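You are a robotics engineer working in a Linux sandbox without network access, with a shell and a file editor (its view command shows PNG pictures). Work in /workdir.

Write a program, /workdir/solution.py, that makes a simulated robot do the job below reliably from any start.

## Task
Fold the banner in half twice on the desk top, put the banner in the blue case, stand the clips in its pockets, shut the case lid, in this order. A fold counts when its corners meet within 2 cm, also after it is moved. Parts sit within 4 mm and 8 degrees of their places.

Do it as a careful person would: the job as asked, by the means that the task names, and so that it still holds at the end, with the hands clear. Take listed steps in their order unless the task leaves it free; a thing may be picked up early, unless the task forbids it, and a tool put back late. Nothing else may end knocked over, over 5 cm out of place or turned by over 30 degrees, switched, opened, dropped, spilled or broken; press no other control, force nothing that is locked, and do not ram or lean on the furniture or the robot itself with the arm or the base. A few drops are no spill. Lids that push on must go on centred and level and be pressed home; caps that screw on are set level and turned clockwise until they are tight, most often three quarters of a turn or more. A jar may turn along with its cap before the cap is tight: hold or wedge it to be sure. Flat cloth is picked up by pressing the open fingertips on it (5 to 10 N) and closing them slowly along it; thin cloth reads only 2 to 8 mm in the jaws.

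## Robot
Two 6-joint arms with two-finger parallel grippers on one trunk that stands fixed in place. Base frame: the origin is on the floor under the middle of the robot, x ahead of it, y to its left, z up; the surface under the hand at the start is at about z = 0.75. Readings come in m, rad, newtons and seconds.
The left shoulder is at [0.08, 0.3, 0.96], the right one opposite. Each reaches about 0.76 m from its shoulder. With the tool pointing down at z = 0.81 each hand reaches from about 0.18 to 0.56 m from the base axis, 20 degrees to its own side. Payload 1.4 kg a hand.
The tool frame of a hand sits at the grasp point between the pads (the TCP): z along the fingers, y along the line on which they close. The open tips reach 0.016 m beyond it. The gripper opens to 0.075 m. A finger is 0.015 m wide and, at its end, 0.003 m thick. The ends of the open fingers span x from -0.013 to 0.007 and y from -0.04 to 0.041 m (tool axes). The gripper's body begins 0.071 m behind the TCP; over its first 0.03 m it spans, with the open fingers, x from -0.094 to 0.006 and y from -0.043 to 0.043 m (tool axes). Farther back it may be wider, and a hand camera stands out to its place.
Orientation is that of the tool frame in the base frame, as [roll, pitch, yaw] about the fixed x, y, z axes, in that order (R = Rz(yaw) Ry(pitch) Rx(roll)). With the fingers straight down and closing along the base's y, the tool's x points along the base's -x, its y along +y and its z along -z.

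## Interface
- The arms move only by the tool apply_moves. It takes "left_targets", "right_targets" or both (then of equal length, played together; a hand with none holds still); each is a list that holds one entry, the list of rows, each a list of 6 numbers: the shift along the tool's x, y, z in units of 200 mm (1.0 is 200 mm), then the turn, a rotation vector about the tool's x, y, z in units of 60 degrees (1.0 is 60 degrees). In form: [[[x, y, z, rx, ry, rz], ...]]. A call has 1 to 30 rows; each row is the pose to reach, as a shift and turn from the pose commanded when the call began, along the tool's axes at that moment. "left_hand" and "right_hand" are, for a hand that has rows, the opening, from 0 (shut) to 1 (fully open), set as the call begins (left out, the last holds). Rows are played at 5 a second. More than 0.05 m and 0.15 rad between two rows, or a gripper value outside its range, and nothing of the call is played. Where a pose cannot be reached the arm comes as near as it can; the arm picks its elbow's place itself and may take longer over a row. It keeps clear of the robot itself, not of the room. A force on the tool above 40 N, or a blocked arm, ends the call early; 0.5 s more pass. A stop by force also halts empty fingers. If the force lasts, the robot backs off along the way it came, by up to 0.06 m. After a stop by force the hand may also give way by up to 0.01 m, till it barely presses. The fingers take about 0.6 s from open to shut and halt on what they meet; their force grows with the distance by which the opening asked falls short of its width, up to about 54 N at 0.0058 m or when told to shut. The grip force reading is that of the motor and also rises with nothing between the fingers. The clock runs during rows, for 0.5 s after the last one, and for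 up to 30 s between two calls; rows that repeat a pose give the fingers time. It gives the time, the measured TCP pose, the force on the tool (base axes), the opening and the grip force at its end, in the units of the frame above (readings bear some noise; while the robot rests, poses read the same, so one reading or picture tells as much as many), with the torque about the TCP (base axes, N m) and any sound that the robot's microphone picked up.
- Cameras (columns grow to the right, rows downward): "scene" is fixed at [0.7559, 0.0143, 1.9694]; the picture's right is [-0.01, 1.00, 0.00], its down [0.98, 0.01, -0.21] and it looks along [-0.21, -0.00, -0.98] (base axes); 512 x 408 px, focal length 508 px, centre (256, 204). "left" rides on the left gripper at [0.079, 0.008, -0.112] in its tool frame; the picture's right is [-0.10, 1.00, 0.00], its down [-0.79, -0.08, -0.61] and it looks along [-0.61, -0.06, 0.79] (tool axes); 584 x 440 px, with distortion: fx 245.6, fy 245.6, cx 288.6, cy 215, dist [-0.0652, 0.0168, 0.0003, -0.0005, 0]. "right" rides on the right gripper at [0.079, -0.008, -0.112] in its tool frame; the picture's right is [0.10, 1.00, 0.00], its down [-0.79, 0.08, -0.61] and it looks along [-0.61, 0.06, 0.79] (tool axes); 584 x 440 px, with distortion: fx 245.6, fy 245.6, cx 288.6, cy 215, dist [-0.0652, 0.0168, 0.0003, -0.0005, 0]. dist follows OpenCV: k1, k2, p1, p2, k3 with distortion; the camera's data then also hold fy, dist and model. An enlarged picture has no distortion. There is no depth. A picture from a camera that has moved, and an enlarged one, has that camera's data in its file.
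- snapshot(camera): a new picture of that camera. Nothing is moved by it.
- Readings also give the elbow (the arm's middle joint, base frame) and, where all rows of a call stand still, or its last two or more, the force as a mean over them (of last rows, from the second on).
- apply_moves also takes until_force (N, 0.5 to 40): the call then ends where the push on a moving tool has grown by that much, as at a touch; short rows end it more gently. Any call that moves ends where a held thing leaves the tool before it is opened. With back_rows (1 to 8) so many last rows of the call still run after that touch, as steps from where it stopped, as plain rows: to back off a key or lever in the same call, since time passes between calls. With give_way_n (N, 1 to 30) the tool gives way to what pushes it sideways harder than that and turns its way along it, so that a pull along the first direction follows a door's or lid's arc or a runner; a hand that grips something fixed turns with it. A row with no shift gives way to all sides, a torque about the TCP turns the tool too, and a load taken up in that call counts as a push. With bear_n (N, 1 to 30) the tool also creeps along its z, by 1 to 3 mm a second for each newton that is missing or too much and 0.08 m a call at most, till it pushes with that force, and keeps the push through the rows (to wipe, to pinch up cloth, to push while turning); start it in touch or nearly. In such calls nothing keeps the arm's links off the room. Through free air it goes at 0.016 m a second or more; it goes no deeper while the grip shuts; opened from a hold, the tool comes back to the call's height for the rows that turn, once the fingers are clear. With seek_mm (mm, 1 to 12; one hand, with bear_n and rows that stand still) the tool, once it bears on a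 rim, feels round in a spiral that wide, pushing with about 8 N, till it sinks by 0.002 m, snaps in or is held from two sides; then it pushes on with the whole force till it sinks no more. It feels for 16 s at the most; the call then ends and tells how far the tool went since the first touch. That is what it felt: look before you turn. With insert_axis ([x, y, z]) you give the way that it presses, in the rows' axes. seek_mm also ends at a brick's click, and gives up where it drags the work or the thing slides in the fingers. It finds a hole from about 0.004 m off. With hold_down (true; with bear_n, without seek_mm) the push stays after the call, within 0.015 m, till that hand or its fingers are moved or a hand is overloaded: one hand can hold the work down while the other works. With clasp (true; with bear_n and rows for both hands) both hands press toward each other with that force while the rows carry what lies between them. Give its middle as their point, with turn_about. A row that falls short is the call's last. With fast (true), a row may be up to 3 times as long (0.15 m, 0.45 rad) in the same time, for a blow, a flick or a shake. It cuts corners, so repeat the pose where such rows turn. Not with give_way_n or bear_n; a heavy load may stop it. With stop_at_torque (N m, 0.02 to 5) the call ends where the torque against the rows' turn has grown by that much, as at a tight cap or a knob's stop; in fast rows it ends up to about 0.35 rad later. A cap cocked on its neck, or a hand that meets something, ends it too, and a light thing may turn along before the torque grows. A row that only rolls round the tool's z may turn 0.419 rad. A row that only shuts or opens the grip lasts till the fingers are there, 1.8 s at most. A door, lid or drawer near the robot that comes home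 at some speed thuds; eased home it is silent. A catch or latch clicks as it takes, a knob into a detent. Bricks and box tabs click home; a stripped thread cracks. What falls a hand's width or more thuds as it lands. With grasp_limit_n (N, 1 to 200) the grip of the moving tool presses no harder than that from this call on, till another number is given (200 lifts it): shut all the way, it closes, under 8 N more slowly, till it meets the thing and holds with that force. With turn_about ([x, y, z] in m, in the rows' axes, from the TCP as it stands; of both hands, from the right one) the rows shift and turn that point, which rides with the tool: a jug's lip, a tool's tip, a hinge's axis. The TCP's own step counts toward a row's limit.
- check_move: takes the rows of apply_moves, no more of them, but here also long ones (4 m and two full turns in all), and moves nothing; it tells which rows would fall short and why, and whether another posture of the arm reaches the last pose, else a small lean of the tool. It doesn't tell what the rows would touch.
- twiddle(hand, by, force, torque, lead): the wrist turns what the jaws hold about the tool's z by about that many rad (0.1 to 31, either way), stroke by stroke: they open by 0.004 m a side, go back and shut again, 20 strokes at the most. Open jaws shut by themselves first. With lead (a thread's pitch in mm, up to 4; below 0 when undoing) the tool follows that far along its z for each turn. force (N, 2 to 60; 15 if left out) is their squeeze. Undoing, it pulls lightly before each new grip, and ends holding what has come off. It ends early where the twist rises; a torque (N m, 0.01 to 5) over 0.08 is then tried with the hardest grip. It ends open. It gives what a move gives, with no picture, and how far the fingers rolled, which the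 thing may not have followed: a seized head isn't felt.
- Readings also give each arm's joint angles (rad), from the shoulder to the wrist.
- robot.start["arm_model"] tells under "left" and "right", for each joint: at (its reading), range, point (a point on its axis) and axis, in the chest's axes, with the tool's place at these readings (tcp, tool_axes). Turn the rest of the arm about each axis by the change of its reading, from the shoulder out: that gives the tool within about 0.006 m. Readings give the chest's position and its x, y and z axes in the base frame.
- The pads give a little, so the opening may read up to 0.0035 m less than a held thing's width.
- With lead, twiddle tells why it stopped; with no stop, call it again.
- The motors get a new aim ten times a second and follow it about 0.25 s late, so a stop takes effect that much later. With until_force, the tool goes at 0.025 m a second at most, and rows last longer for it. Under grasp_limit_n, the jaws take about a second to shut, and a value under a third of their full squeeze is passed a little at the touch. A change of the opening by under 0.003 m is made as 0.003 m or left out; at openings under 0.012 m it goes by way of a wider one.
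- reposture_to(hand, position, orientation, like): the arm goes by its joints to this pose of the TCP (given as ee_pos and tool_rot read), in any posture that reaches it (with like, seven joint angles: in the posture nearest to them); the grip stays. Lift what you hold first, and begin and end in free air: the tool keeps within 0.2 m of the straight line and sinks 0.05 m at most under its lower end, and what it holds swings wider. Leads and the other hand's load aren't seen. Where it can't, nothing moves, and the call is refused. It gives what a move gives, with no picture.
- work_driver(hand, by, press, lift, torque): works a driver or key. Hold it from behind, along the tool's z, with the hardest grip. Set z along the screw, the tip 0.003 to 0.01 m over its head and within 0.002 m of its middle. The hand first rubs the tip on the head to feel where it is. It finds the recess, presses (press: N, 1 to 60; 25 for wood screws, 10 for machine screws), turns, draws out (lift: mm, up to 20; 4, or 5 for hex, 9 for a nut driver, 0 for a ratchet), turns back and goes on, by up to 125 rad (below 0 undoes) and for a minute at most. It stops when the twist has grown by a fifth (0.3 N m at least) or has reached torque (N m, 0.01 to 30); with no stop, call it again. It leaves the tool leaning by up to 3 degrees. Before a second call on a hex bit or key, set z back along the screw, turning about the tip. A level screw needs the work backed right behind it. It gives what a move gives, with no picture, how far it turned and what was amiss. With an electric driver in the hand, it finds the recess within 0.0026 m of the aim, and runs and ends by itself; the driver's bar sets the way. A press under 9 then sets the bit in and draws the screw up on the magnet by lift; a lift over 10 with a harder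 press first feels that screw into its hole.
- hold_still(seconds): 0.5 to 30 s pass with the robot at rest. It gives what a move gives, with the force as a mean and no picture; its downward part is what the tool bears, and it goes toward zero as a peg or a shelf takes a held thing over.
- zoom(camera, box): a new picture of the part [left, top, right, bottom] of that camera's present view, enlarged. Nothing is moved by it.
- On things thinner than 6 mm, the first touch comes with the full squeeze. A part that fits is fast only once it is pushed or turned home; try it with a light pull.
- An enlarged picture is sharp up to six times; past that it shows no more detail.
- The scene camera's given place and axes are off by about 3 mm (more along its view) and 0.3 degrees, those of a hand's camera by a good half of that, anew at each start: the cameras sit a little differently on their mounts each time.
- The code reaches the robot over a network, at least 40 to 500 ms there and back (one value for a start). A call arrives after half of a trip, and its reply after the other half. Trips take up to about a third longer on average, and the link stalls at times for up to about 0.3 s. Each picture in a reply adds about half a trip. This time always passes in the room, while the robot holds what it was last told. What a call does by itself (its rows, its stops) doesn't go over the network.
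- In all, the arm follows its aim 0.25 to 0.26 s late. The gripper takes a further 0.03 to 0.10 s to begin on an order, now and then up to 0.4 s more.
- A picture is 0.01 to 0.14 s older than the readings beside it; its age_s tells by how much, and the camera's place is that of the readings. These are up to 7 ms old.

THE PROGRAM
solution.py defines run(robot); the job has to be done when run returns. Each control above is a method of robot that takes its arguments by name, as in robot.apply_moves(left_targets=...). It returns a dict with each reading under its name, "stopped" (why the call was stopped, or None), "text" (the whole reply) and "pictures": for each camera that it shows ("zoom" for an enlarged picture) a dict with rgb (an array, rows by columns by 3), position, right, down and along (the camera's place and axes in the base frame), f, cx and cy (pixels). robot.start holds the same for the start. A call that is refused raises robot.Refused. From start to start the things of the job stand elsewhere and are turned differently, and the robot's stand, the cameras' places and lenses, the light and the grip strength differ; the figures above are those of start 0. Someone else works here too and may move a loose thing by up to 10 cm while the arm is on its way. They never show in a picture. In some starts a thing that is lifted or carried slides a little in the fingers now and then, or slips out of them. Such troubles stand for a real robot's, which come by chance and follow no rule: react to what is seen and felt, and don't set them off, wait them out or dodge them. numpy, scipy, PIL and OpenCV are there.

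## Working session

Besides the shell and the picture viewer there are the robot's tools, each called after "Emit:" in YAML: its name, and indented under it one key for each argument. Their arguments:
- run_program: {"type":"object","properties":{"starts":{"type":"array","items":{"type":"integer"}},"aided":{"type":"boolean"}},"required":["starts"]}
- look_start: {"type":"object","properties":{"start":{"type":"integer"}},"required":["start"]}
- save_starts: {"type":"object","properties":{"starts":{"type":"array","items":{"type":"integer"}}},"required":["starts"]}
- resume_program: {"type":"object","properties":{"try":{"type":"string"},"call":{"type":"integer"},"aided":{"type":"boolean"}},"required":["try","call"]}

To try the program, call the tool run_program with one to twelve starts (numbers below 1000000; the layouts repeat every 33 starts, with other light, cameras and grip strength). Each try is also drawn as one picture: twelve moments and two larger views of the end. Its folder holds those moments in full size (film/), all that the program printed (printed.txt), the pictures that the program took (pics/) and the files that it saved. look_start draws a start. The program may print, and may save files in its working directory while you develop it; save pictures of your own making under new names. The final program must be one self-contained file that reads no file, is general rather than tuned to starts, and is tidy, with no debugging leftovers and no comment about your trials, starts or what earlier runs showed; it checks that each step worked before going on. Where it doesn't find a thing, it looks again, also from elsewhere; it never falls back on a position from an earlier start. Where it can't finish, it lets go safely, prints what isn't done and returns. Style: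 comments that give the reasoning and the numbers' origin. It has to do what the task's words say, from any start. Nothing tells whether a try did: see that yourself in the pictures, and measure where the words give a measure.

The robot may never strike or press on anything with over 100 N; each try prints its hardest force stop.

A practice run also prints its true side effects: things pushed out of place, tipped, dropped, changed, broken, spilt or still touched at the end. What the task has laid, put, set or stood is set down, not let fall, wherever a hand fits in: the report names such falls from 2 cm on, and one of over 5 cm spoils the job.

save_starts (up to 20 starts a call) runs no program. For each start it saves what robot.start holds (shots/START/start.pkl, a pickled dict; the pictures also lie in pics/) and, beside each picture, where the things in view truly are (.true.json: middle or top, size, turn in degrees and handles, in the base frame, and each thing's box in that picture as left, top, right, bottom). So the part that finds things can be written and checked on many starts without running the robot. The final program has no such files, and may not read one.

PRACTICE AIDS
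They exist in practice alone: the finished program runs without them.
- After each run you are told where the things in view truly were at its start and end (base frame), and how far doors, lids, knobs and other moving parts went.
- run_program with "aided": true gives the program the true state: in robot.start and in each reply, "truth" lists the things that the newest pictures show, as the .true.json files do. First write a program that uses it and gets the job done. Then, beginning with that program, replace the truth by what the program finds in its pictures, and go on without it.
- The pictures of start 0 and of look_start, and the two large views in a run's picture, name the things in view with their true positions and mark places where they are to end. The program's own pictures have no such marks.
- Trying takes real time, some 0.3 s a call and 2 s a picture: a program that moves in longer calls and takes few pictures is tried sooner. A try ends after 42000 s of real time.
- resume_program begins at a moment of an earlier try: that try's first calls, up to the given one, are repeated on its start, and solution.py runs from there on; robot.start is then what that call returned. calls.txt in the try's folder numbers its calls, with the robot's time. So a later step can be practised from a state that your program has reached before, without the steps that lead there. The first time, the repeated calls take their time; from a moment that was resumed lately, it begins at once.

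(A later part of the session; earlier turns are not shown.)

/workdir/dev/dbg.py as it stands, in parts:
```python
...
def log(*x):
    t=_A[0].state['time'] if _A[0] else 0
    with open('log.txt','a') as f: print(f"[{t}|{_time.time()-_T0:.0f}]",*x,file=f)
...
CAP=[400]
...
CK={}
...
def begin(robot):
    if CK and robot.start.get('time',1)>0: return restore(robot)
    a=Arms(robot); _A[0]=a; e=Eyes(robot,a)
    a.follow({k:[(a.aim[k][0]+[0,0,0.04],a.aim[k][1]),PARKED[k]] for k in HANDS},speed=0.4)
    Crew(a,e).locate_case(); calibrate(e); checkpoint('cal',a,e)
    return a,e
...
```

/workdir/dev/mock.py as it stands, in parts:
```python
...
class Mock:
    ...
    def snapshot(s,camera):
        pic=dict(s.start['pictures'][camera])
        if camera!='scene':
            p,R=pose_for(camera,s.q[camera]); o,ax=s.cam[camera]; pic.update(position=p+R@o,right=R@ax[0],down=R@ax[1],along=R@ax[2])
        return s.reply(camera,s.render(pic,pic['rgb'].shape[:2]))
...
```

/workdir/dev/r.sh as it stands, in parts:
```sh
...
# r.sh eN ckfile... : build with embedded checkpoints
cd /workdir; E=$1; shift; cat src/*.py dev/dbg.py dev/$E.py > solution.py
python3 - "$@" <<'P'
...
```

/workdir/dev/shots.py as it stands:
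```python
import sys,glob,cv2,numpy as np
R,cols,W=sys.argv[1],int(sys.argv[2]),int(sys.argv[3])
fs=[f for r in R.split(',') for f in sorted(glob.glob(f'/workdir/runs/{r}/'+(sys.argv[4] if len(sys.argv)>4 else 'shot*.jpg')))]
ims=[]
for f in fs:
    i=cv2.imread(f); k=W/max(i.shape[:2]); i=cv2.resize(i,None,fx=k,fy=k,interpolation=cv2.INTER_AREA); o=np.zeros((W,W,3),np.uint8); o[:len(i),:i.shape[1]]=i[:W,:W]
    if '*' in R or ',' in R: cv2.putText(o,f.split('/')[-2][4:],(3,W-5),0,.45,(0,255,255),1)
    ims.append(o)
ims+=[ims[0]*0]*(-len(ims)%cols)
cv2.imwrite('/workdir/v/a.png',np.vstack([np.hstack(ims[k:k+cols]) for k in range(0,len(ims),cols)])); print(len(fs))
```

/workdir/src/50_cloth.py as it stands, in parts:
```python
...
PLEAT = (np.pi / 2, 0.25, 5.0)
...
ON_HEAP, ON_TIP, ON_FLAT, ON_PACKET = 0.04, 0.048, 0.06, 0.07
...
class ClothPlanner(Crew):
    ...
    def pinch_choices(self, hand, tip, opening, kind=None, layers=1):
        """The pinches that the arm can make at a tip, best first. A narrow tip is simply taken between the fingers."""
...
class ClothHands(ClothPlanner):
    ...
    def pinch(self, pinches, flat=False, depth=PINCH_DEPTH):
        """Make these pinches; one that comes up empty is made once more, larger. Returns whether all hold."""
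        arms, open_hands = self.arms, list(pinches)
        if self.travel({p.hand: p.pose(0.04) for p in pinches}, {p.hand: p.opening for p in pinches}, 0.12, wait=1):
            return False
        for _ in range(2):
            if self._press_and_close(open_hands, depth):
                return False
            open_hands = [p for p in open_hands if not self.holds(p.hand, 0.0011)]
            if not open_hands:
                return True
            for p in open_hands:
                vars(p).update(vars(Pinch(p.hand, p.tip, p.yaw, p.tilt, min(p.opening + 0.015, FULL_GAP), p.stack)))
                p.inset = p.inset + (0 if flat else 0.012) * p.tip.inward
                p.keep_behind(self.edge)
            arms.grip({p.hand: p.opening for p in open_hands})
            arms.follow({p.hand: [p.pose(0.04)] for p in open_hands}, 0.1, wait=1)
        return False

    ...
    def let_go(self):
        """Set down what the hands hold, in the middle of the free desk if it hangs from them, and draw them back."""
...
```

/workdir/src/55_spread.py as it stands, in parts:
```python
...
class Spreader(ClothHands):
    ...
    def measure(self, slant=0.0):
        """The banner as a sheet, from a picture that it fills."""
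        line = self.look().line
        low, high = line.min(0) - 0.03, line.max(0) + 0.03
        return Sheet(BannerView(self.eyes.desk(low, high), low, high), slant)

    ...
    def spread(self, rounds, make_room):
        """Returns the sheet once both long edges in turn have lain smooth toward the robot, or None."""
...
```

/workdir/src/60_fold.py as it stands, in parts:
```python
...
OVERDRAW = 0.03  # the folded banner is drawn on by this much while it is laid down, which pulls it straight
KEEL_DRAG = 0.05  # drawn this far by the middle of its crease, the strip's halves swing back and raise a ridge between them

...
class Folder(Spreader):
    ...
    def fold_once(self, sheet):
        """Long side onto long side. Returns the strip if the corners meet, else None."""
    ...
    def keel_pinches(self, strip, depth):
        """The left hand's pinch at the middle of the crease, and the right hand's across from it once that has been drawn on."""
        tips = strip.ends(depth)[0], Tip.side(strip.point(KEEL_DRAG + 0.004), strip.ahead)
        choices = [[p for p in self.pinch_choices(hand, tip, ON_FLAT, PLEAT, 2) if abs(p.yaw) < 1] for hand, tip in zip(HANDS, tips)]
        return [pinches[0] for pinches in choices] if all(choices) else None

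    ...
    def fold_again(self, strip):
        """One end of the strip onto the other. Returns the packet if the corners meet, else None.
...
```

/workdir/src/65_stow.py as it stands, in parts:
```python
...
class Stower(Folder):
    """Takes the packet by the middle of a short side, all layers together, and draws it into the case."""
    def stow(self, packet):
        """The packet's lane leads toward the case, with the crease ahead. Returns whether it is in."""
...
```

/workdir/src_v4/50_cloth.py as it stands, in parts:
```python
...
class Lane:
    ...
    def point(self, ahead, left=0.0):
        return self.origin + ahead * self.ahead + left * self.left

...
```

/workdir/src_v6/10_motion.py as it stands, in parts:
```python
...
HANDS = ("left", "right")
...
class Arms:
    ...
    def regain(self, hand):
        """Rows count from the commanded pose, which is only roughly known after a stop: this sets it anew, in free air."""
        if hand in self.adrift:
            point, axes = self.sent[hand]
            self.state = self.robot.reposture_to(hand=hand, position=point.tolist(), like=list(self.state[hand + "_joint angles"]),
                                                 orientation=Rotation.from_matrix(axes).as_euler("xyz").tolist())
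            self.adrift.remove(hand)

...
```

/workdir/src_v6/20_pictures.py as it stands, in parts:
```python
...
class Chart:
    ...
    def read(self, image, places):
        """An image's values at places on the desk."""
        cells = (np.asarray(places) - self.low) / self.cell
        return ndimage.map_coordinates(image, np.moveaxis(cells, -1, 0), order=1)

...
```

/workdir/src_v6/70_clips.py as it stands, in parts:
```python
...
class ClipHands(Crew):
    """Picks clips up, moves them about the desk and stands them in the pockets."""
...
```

Emit:
resume_program:
  try: "031_start7"
  call: 175
  aided: true

```text
start 7: the program ran to its end; ended at 382 s after 61 calls; force stops 0; side effects: none; picture: runs/032_start7/film.png
truly, at the start (base frame, m): banner middle [0.59, 0.12, 0.768], its own corners [[0.455, 0.172, 0.764], [0.521, 0.113, 0.752], [0.703, 0.124, 0.751], [0.7, 0.203, 0.751]], 29% lying open; desk top top [0.535, 0.01, 0.75], turned -90.0 degrees; banner case top [0.466, -0.315, 0.754], turned -90.0 degrees; orange banner clip middle [0.304, 0.394, 0.765], turned 3.0 degrees; orange banner clip middle [0.606, 0.417, 0.765], turned -67.0 degrees; orange banner clip middle [0.298, 0.315, 0.765], turned -77.0 degrees; orange banner clip middle [0.426, 0.386, 0.765], turned 152.0 degrees; case lid middle [0.601, -0.315, 0.924], turned to 105.0 degrees (shut 0.0, open 105.0); blue case middle [0.435, -0.315, 0.772], turned -90.0 degrees
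truly, at the end (base frame, m): banner middle [0.418, 0.114, 0.758], its own corners [[0.284, 0.156, 0.751], [0.448, 0.259, 0.751], [0.496, 0.261, 0.752], [0.34, 0.079, 0.752]], 37% lying open; desk top top [0.535, 0.01, 0.75], turned -90.0 degrees; banner case top [0.466, -0.315, 0.754], turned -90.0 degrees; orange banner clip middle [0.304, 0.467, 0.765], turned 37.0 degrees; orange banner clip middle [0.606, 0.417, 0.765], turned -67.0 degrees; orange banner clip middle [0.374, 0.471, 0.765], turned 30.0 degrees; orange banner clip middle [0.446, 0.475, 0.765], turned -154.0 degrees; case lid middle [0.601, -0.315, 0.924], turned to 105.0 degrees (shut 0.0, open 105.0); blue case middle [0.435, -0.315, 0.772], turned -90.0 degrees
truly, parts that move: case lid turns from 0 (shut) to 105 (open) degrees: 105 at the start, 105 to 105 on the way, 105 at the end; right cable flap turns from 0 (shut) to 100 (open) degrees: -0 at the start, -0 to -0 on the way, -0 at the end
```

```bash
cd /workdir; cat runs/032_start7/log.txt | cut -c1-260; ls runs/032_start7
```

```text
[0|2306] restored 381 614.2 278.4
[280.5|2313] sheet [300,150] -0.04 w 415 d [256,254,255,256,258] ext [259,416] corners [('4', 91), ('3', 89)] A 0.106
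[280.5|2314] plan ([('[457,351]', 86, 0), ('[440,-61]', 88, 0)], '[298,108]') 9.2
[295.8|2388] pinch l [457,351] ang 180 yaw 86 tilt 0.0 askew 90  press 1,-1,-3 shut -1,-0,-3 up -2,1,26 gap 0.002
[295.8|2391] pinch r [440,-61] ang 180 yaw 88 tilt 0.0 askew 90  press 0,2,3 shut 4,1,3 up 2,3,22 gap 0.002
[302.4|2437]    still [[3,205,-132],[16,207,-131],[25,-207,-132],[4,-204,-134]] span 379
[307.1|2471]    down [[-125,203,-11],[-121,208,-11],[-119,-210,-11],[-122,-207,-11]] span 376
[314.9|2507] sheet [298,108] -0.01 w 417 d [147,146,146,147,146] ext [149,418] corners [('4', 91), ('5', 88)] A 0.061
[314.9|2507] FOLD1 true 6 top-bottom l,r ['[4,5,0]', '[-3,2,0]'] [[1,204,1],[4,209,1],[9,-208,1],[6,-206,1]]
[314.9|2507] checkpoint fold1 406
[314.9|2512] plan [('[444,107]', 0, 0), ('[352,108]', 0, 0.15)] [375,209] -1.35 1.9 aside 9
[331.5|2633] pinch l [444,107] ang 180 yaw -0 tilt 0.0 askew 90  press 0,-0,-1 shut 5,-1,-1 up 1,0,24 gap 0.0017
[331.5|2640]   keel pleat [[14,191,1],[17,198,1],[37,-203,1],[35,-199,1]] [0.0017, 0.0403]
[336.1|2681]   keel drawn [[23,159,1],[23,168,1],[51,-181,1],[50,-177,1]] [0.0017, 0.0403]
[350.4|2828] pinch r [352,108] ang 180 yaw -0 tilt 0.1 askew 90  press -2,-0,8 shut -1,3,8 up -1,4,25 gap 0.0116
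[350.4|2835]   keel taken [[7,130,2],[10,145,1],[27,-154,1],[26,-149,2]] [0.0017, 0.0116]
[359.6|2912]    still [[-1,-69,-182],[-51,69,-239],[23,73,-245],[19,-60,-160]] span 95
[372.9|3042]    down [[-154,-96,-14],[-220,82,-14],[-211,128,-13],[-68,-58,-13]] span 92
[380.3|3095] sheet [403,213] -1.16 w 264 d [67,158,216,217,218] ext [242,263] corners [('28', 57), ('3', 91)] A 0.043
[380.3|3095] FOLD2 true 240 [[4,-132,1],[-24,59,1],[-7,104,2],[97,-112,2]]
[380.3|3095] checkpoint fold2 441
calls.txt
ck_fold1.pkl
ck_fold2.pkl
film
film.png
log.txt
pics
printed.txt
shot01.jpg
shot02.jpg
shot03.jpg
shot04.jpg
shot05.jpg
shot06.jpg
solution.py
view01.jpg
view02.jpg
view03.jpg
view04.jpg
view05.jpg
```

```bash
cd /workdir && python3 dev/shots.py 032_start7 3 520 && ls runs/032_start7/pics runs/032_start7/film
```

```text
6
runs/032_start7/film:
00_0s.png
01_25s.png
02_49s.png
03_68s.png
04_92s.png
05_123s.png
06_155s.png
07_192s.png
08_239s.png
09_286s.png
10_324s.png
11_382s.png

runs/032_start7/pics:
209_zoom.json
209_zoom.png
212_zoom.json
212_zoom.png
213_zoom.json
213_zoom.png
222_left.json
222_left.png
223_right.json
223_right.png
228_scene.json
228_scene.png
230_scene.json
230_scene.png
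235_zoom.json
235_zoom.png
236_zoom.json
236_zoom.png
237_zoom.json
237_zoom.png
238_zoom.json
238_zoom.png
247_left.json
247_left.png
248_zoom.json
248_zoom.png
250_zoom.json
250_zoom.png
259_right.json
259_right.png
260_zoom.json
260_zoom.png
264_scene.json
264_scene.png
267_scene.json
267_scene.png
272_zoom.json
272_zoom.png
273_zoom.json
273_zoom.png
274_zoom.json
274_zoom.png
```

View /workdir/v/a.png

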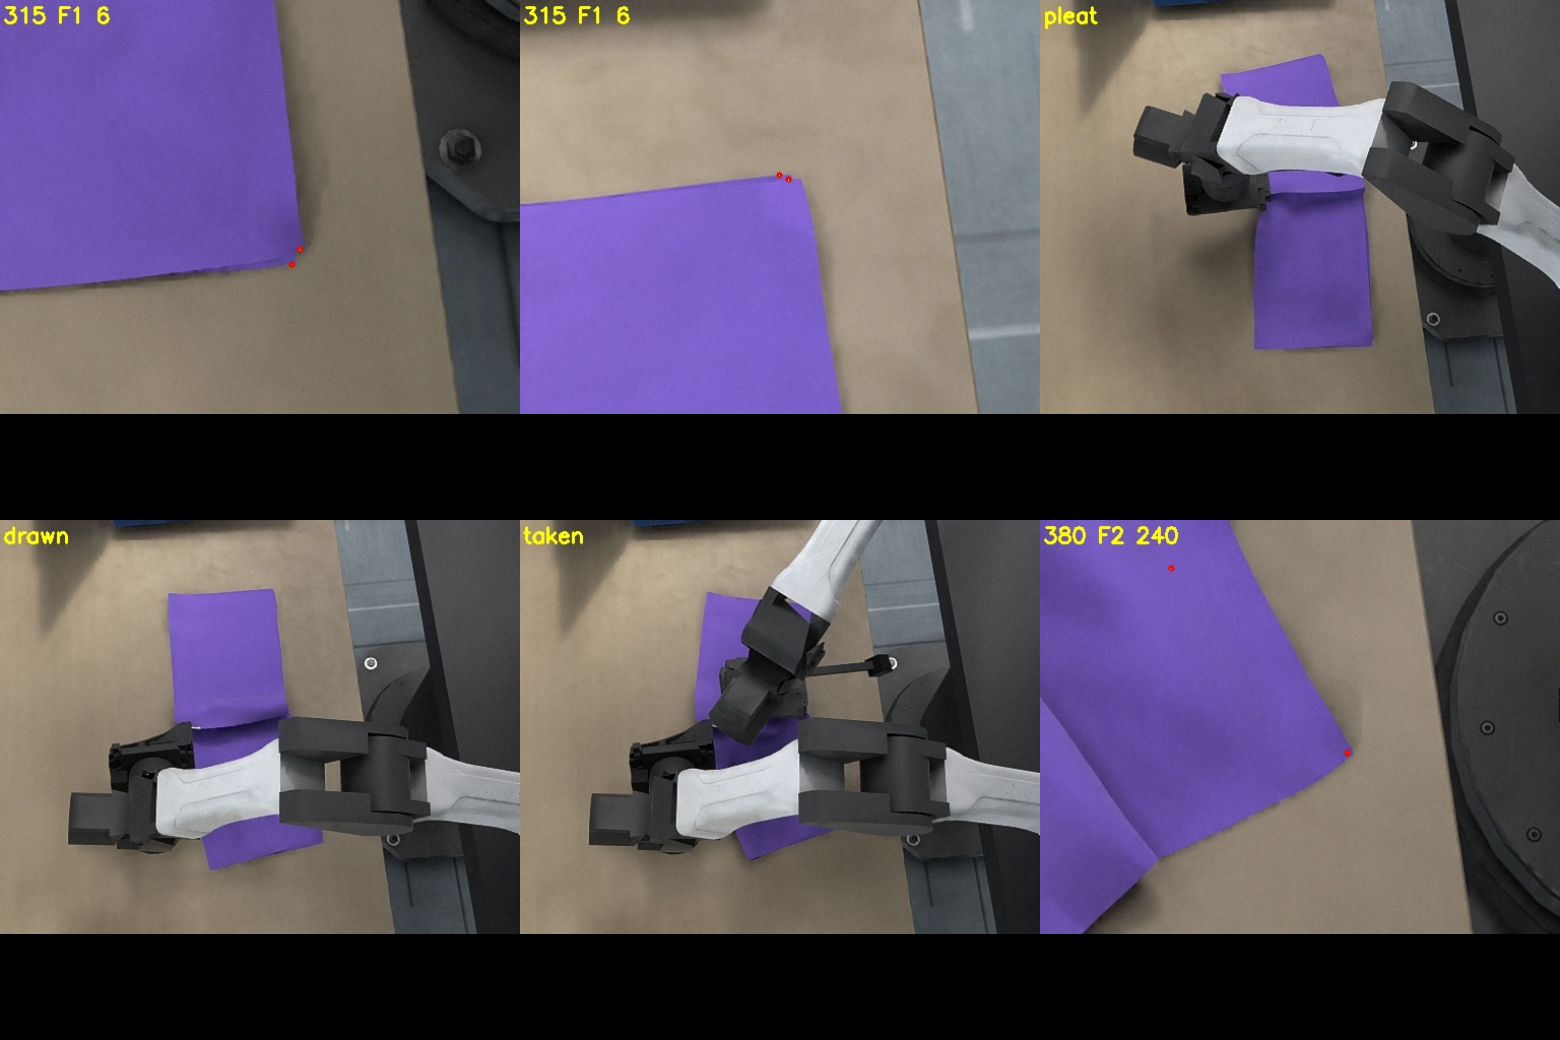

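View /workdir/runs/032_start7/film.png

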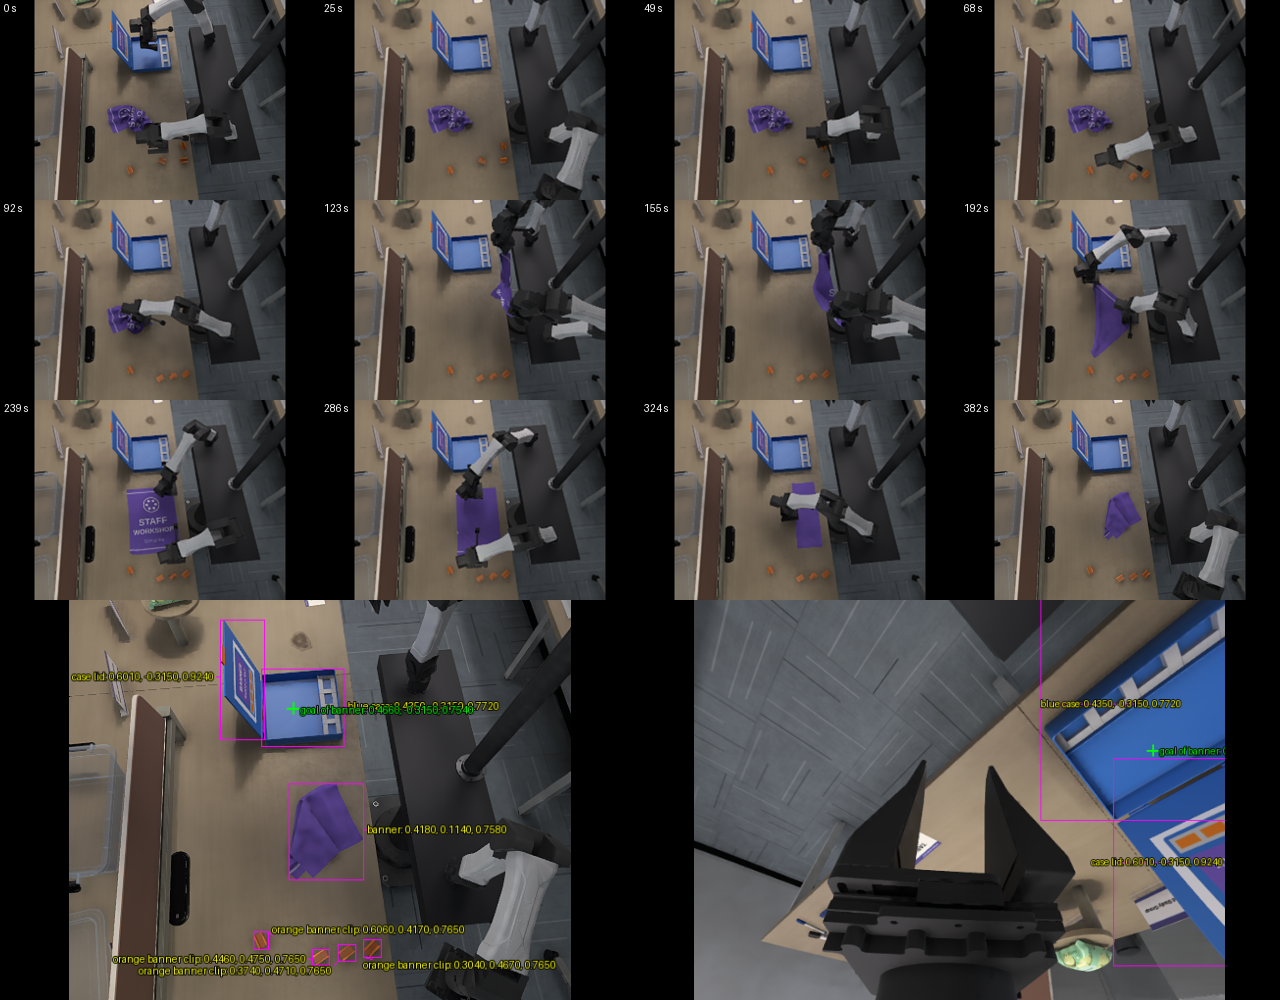

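```bash
cd /workdir && python3 -c "
import cv2,numpy as np
P='runs/032_start7/pics/'
ims=[cv2.imread(P+n+'.png') for n in ['247_left','259_right','248_zoom','250_zoom','264_scene','267_scene']]
ims[4]=ims[4][200:408,150:420]; ims[5]=ims[5][150:358,150:420]
ims=[cv2.resize(np.clip(i*1.4,0,255).astype(np.uint8),(640,480)) for i in ims]
cv2.imwrite('v/a.png',np.vstack([np.hstack(ims[:2]),np.hstack(ims[2:4]),np.hstack(ims[4:])]))
"
```

```text
(no output)
```

View /workdir/v/a.png

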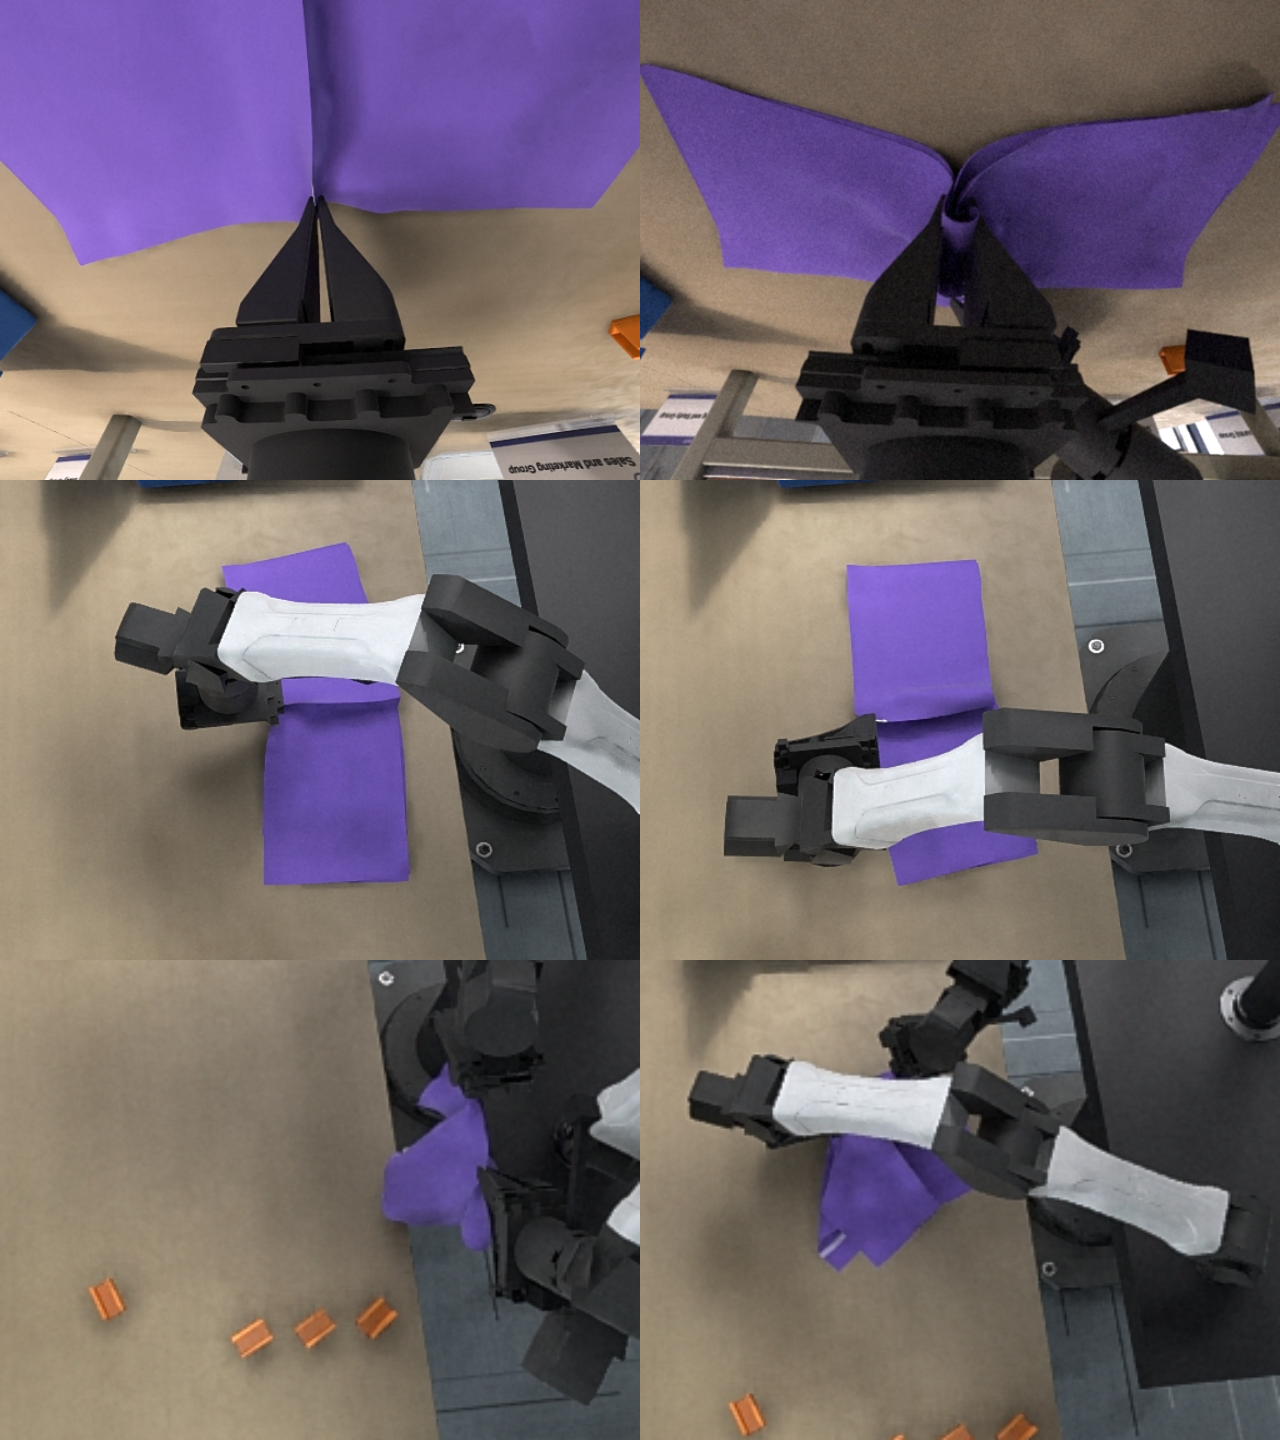

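```bash
cd /workdir && python3 - <<'P'
import re
s=open('src/60_fold.py').read()
s=s.replace("""        choices = [[p for p in self.pinch_choices(hand, tip, ON_FLAT, PLEAT, 2) if abs(p.yaw) < 1] for hand, tip in zip(HANDS, tips)]""",
"""        choices = [[p for p in self.pinch_choices(hand, tip, KEEL_OPEN[hand], PLEAT, 2) if abs(p.yaw) < 1] for hand, tip in zip(HANDS, tips)]""")
s=s.replace("strip.point(KEEL_DRAG + 0.004)","strip.point(KEEL_DRAG + KEEL_IN)")
s=s.replace("KEEL_DRAG = 0.05 ","KEEL_IN, KEEL_OPEN = 0.004, dict.fromkeys(HANDS, ON_FLAT)\nKEEL_DRAG = 0.05 ")
open('src/60_fold.py','w').write(s)
s=open('src/50_cloth.py').read()
s=s.replace("""        for _ in range(2):
            if self._press_and_close""","""        dbg_hover(self, pinches)
        for _ in range(2):
            if self._press_and_close""")
open('src/50_cloth.py','w').write(s)
open('dev/dbg.py','a').write("""def dbg_hover(s,ps):
    if getattr(s,'hover',0) and len(ps)==1: s.eyes.robot.snapshot(camera=ps[0].hand)
""")
P
cat > dev/e25.tpl <<'E'
def main(robot):
    global KEEL_DRAG,KEEL_IN
    CAP[0]=720
    a,e=begin(robot)
    if CK:
        a.adrift|=set(HANDS)
        for h in HANDS: a.regain(h)
    clips,cloth=ClipHands(a,e),Stower(a,e)
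    cloth.enough=3; cloth.keel_depth=0.02; cloth.hover=1
    VARIANT
    flat=cloth.measure() if CK else cloth.spread(12,clips.clear_lane)
    strip=cloth.fold_once(flat)
    packet=strip and cloth.fold_again(strip)
    if packet: log('STOW RESULT',cloth.stow(packet))
    cloth.let_go()
E
cat > dev/v.sh <<'E'
#!/bin/bash
# v.sh template "python statements" ck
cd /workdir; python3 - "$1" "$2" <<'P'
import sys
open('dev/evar.py','w').write(open(f'dev/{sys.argv[1]}.tpl').read().replace('VARIANT',sys.argv[2]+f'; log({sys.argv[2]!r})'))
P
dev/r.sh evar ${3-runs/031_start7/ck_flat.pkl}
E
chmod +x dev/v.sh; dev/v.sh e25 "KEEL_DRAG=0.0; KEEL_IN=0.004"
```

```text
runs/031_start7/ck_flat.pkl call 381 t 614.2
built
```

Emit:
resume_program:
  try: "031_start7"
  call: 175
  aided: true

```text
start 7: the program ran to its end; ended at 412 s after 83 calls; force stops 0; side effects: none; picture: runs/033_start7/film.png
truly, at the start (base frame, m): banner middle [0.59, 0.12, 0.768], its own corners [[0.455, 0.172, 0.764], [0.521, 0.113, 0.752], [0.703, 0.124, 0.751], [0.7, 0.203, 0.751]], 29% lying open; desk top top [0.535, 0.01, 0.75], turned -90.0 degrees; banner case top [0.466, -0.315, 0.754], turned -90.0 degrees; orange banner clip middle [0.304, 0.394, 0.765], turned 3.0 degrees; orange banner clip middle [0.606, 0.417, 0.765], turned -67.0 degrees; orange banner clip middle [0.298, 0.315, 0.765], turned -77.0 degrees; orange banner clip middle [0.426, 0.386, 0.765], turned 152.0 degrees; case lid middle [0.601, -0.315, 0.924], turned to 105.0 degrees (shut 0.0, open 105.0); blue case middle [0.435, -0.315, 0.772], turned -90.0 degrees
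truly, at the end (base frame, m): banner middle [0.483, -0.29, 0.759], its own corners [[0.398, -0.214, 0.755], [0.434, -0.191, 0.774], [0.431, -0.191, 0.772], [0.399, -0.213, 0.755]], 26% lying open; desk top top [0.535, 0.01, 0.75], turned -90.0 degrees; banner case top [0.465, -0.315, 0.754], turned -90.0 degrees; orange banner clip middle [0.304, 0.467, 0.765], turned 37.0 degrees; orange banner clip middle [0.606, 0.417, 0.765], turned -67.0 degrees; orange banner clip middle [0.374, 0.471, 0.765], turned 30.0 degrees; orange banner clip middle [0.446, 0.475, 0.765], turned -154.0 degrees; case lid middle [0.601, -0.315, 0.924], turned to 105.0 degrees (shut 0.0, open 105.0); blue case middle [0.435, -0.315, 0.772], turned -90.0 degrees
truly, parts that move: case lid turns from 0 (shut) to 105 (open) degrees: 105 at the start, 105 to 105 on the way, 105 at the end; right cable flap turns from 0 (shut) to 100 (open) degrees: -0 at the start, -0 to -0 on the way, -0 at the end
```

```bash
cd /workdir; cat runs/033_start7/log.txt | cut -c1-260; ls runs/033_start7/pics | grep png | tr '\n' ' '
```

```text
[0|2] restored 381 614.2 278.4
[280.5|7] KEEL_DRAG=0.0; KEEL_IN=0.004
[280.5|11] sheet [300,150] -0.04 w 416 d [256,255,256,256,258] ext [259,416] corners [('4', 91), ('3', 89)] A 0.106
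[280.5|11] plan ([('[458,352]', 86, 0), ('[440,-61]', 88, 0)], '[298,108]') 8.9
[295.9|125] pinch l [458,352] ang 180 yaw 86 tilt 0.0 askew 90  press 2,-1,-3 shut -1,-1,-3 up -2,1,26 gap 0.002
[295.9|128] pinch r [440,-61] ang 180 yaw 88 tilt 0.0 askew 90  press -0,3,3 shut 4,1,3 up -1,1,20 gap 0.002
[302.5|185]    still [[3,204,-133],[17,206,-132],[22,-207,-133],[2,-205,-134]] span 380
[307.2|224]    down [[-124,203,-12],[-119,208,-12],[-118,-209,-12],[-121,-207,-12]] span 377
[314.6|260] sheet [299,108] -0.0 w 416 d [146,146,146,147,146] ext [149,419] corners [('6', 89), ('4', 89)] A 0.061
[314.6|260] FOLD1 true 8 top-bottom l,r ['[5,6,0]', '[-3,2,0]'] [[2,202,1],[6,208,1],[9,-209,1],[6,-207,1]]
[314.6|260] checkpoint fold1 406
[314.6|265] plan [('[445,108]', 0, 0), ('[303,108]', 0, 0)] [375,209] -1.35 1.9 aside 9
[331.5|389] pinch l [445,108] ang 180 yaw -0 tilt 0.0 askew 90  press 0,-0,-1 shut 3,-1,-1 up -1,0,23 gap 0.0026
[331.5|396]   keel pleat [[16,189,1],[20,195,1],[25,-195,1],[22,-193,1]] [0.0026, 0.0403]
[335.4|429]   keel drawn [[18,193,1],[22,199,1],[26,-195,1],[23,-194,1]] [0.0026, 0.0403]
[353.2|611] pinch r [303,108] ang 180 yaw -0 tilt 0.0 askew 90  press -2,-1,6 shut -3,1,6 up -2,-0,22 gap 0.003
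[353.2|618]   keel taken [[-12,160,1],[3,180,1],[15,-185,1],[3,-171,2]] [0.0026, 0.003]
[362.2|714]    still [[33,-58,-168],[30,-56,-192],[33,-56,-193],[64,-69,-160]] span 100
[375.3|880]    down [[-155,-87,-14],[-180,-59,-14],[-179,-65,-14],[-128,-97,-14]] span 96
[382.9|953] sheet [360,195] -1.4 w 136 d [210,217,224,229,214] ext [230,177] corners [('1', 95), ('14', 101)] A 0.032
[382.9|953] FOLD2 true 63 [[29,-74,1],[2,-48,1],[4,-54,1],[55,-82,1]]
[382.9|953] checkpoint fold2 443
[382.9|957] case [430,-315] [ -0.3 104.8] 0.93
[382.9|957] STOW ('[397,-19]', 0)
[395.9|1024] pinch r [397,-19] ang 180 yaw 10 tilt 0.0 askew 0  press 1,3,7 shut 3,-6,4 up 33,4,17 gap 0.0017
[395.9|1031]    lifted [[13,-30,-25],[16,-27,-25],[15,-27,-25],[13,-32,-25]] [42,6,56,20]
[403.3|1109]    over [[24,-71,-24],[28,-69,-23],[28,-69,-23],[24,-71,-24]] [47,4,42,2]
[411.4|1174] case [430,-315] [ -0.3 104.8] 0.94
[411.4|1176] STOWED x [-36,123] y [-96,108]
[411.4|1176] FOLD3 true 47 [[398,-214,5],[434,-191,24],[431,-191,22],[399,-213,5]]
[411.4|1176] checkpoint fold3 464
[411.4|1176] STOW RESULT True
210_zoom.png 213_zoom.png 214_zoom.png 223_left.png 224_right.png 228_scene.png 230_scene.png 235_zoom.png 236_zoom.png 237_zoom.png 238_zoom.png 240_left.png 248_left.png 249_zoom.png 251_zoom.png 253_right.png 261_right.png 262_zoom.png 267_scene.png 270_scene.png 275_zoom.png 276_zoom.png 277_zoom.png 278_zoom.png 280_right.png 288_right.png 289_scene.png 291_scene.png 297_zoom.png 298_zoom.png 
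```

```bash
cd /workdir && cat > dev/pp.py <<'E'
import cv2,numpy as np,sys,glob
P='runs/'+sys.argv[1]+'/pics/'; cols=int(sys.argv[2]); W=int(sys.argv[3])
ims=[]
for n in sys.argv[4:]:
    f=glob.glob(P+n+'_*.png')[0]; i=cv2.imread(f)
    if 'left' in f or 'right' in f: i=i[20:300,100:484]
    if 'scene' in f: i=i[170:408,130:440]
    i=cv2.resize(np.clip(i*1.45,0,255).astype(np.uint8),(W,W*3//4)); cv2.putText(i,n,(3,20),0,.6,(0,255,255),2); ims.append(i)
while len(ims)%cols: ims.append(ims[0]*0)
cv2.imwrite('v/a.png',np.vstack([np.hstack(ims[k:k+cols]) for k in range(0,len(ims),cols)]))
E
python3 dev/pp.py 033_start7 3 500 248 251 253 261 262 267 276 277 298
```

```text
(no output)
```

View /workdir/v/a.png

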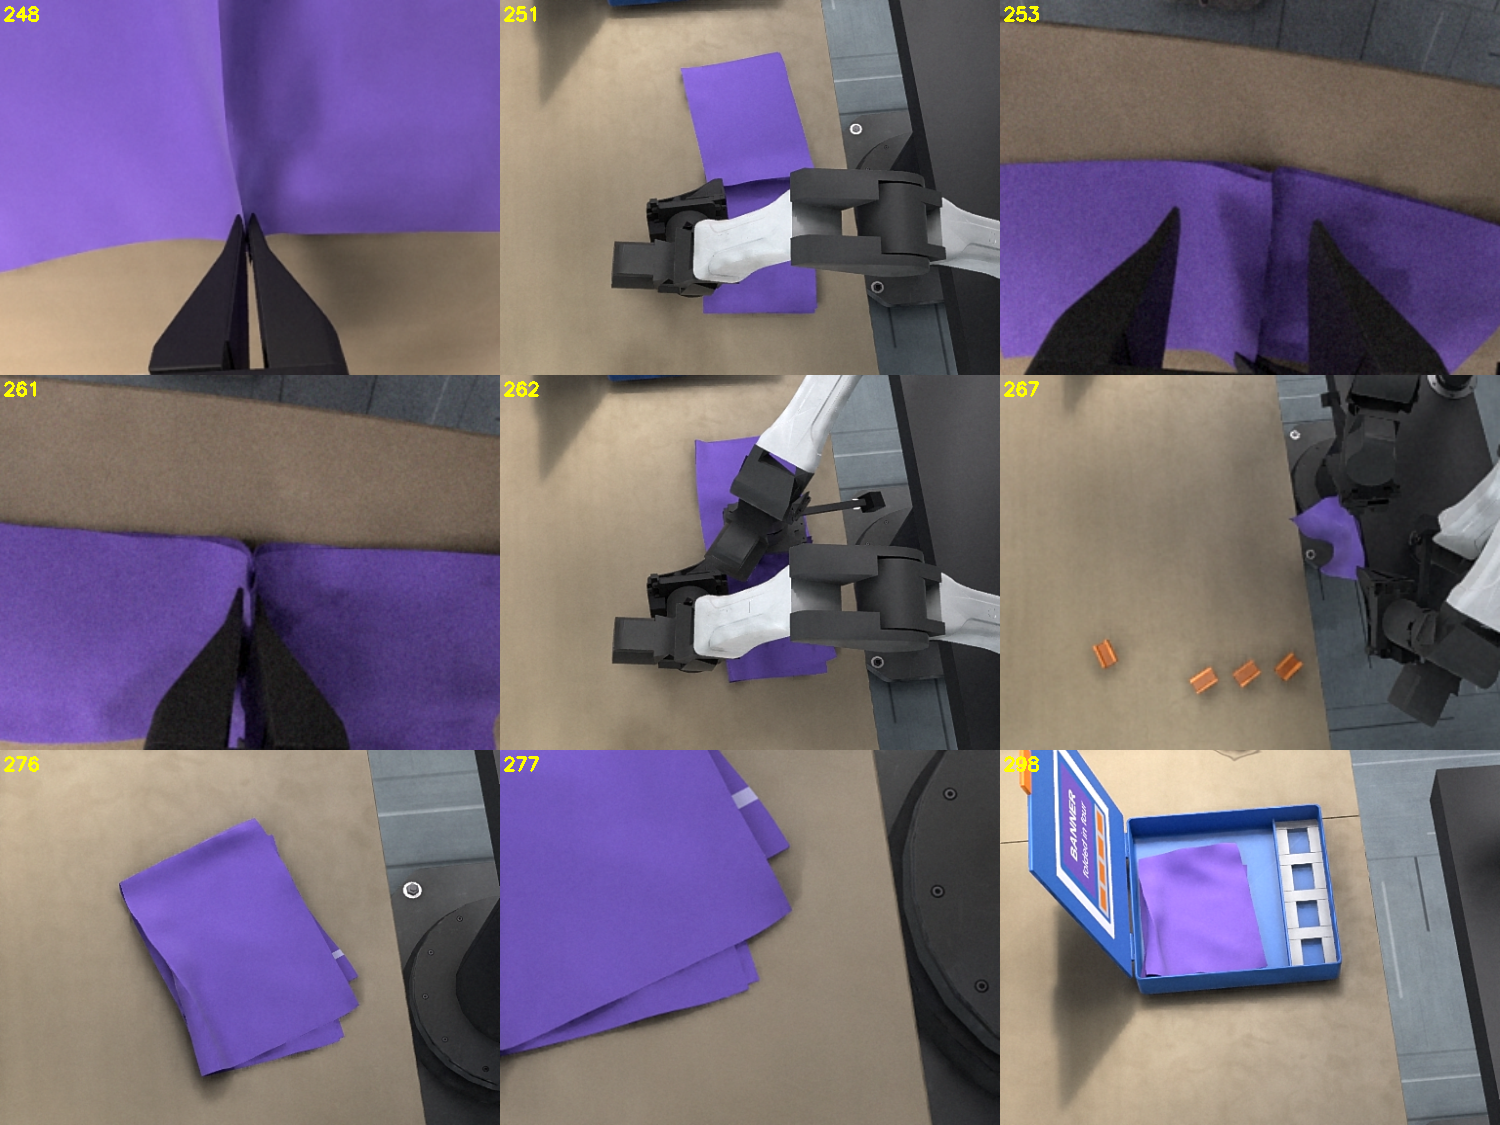

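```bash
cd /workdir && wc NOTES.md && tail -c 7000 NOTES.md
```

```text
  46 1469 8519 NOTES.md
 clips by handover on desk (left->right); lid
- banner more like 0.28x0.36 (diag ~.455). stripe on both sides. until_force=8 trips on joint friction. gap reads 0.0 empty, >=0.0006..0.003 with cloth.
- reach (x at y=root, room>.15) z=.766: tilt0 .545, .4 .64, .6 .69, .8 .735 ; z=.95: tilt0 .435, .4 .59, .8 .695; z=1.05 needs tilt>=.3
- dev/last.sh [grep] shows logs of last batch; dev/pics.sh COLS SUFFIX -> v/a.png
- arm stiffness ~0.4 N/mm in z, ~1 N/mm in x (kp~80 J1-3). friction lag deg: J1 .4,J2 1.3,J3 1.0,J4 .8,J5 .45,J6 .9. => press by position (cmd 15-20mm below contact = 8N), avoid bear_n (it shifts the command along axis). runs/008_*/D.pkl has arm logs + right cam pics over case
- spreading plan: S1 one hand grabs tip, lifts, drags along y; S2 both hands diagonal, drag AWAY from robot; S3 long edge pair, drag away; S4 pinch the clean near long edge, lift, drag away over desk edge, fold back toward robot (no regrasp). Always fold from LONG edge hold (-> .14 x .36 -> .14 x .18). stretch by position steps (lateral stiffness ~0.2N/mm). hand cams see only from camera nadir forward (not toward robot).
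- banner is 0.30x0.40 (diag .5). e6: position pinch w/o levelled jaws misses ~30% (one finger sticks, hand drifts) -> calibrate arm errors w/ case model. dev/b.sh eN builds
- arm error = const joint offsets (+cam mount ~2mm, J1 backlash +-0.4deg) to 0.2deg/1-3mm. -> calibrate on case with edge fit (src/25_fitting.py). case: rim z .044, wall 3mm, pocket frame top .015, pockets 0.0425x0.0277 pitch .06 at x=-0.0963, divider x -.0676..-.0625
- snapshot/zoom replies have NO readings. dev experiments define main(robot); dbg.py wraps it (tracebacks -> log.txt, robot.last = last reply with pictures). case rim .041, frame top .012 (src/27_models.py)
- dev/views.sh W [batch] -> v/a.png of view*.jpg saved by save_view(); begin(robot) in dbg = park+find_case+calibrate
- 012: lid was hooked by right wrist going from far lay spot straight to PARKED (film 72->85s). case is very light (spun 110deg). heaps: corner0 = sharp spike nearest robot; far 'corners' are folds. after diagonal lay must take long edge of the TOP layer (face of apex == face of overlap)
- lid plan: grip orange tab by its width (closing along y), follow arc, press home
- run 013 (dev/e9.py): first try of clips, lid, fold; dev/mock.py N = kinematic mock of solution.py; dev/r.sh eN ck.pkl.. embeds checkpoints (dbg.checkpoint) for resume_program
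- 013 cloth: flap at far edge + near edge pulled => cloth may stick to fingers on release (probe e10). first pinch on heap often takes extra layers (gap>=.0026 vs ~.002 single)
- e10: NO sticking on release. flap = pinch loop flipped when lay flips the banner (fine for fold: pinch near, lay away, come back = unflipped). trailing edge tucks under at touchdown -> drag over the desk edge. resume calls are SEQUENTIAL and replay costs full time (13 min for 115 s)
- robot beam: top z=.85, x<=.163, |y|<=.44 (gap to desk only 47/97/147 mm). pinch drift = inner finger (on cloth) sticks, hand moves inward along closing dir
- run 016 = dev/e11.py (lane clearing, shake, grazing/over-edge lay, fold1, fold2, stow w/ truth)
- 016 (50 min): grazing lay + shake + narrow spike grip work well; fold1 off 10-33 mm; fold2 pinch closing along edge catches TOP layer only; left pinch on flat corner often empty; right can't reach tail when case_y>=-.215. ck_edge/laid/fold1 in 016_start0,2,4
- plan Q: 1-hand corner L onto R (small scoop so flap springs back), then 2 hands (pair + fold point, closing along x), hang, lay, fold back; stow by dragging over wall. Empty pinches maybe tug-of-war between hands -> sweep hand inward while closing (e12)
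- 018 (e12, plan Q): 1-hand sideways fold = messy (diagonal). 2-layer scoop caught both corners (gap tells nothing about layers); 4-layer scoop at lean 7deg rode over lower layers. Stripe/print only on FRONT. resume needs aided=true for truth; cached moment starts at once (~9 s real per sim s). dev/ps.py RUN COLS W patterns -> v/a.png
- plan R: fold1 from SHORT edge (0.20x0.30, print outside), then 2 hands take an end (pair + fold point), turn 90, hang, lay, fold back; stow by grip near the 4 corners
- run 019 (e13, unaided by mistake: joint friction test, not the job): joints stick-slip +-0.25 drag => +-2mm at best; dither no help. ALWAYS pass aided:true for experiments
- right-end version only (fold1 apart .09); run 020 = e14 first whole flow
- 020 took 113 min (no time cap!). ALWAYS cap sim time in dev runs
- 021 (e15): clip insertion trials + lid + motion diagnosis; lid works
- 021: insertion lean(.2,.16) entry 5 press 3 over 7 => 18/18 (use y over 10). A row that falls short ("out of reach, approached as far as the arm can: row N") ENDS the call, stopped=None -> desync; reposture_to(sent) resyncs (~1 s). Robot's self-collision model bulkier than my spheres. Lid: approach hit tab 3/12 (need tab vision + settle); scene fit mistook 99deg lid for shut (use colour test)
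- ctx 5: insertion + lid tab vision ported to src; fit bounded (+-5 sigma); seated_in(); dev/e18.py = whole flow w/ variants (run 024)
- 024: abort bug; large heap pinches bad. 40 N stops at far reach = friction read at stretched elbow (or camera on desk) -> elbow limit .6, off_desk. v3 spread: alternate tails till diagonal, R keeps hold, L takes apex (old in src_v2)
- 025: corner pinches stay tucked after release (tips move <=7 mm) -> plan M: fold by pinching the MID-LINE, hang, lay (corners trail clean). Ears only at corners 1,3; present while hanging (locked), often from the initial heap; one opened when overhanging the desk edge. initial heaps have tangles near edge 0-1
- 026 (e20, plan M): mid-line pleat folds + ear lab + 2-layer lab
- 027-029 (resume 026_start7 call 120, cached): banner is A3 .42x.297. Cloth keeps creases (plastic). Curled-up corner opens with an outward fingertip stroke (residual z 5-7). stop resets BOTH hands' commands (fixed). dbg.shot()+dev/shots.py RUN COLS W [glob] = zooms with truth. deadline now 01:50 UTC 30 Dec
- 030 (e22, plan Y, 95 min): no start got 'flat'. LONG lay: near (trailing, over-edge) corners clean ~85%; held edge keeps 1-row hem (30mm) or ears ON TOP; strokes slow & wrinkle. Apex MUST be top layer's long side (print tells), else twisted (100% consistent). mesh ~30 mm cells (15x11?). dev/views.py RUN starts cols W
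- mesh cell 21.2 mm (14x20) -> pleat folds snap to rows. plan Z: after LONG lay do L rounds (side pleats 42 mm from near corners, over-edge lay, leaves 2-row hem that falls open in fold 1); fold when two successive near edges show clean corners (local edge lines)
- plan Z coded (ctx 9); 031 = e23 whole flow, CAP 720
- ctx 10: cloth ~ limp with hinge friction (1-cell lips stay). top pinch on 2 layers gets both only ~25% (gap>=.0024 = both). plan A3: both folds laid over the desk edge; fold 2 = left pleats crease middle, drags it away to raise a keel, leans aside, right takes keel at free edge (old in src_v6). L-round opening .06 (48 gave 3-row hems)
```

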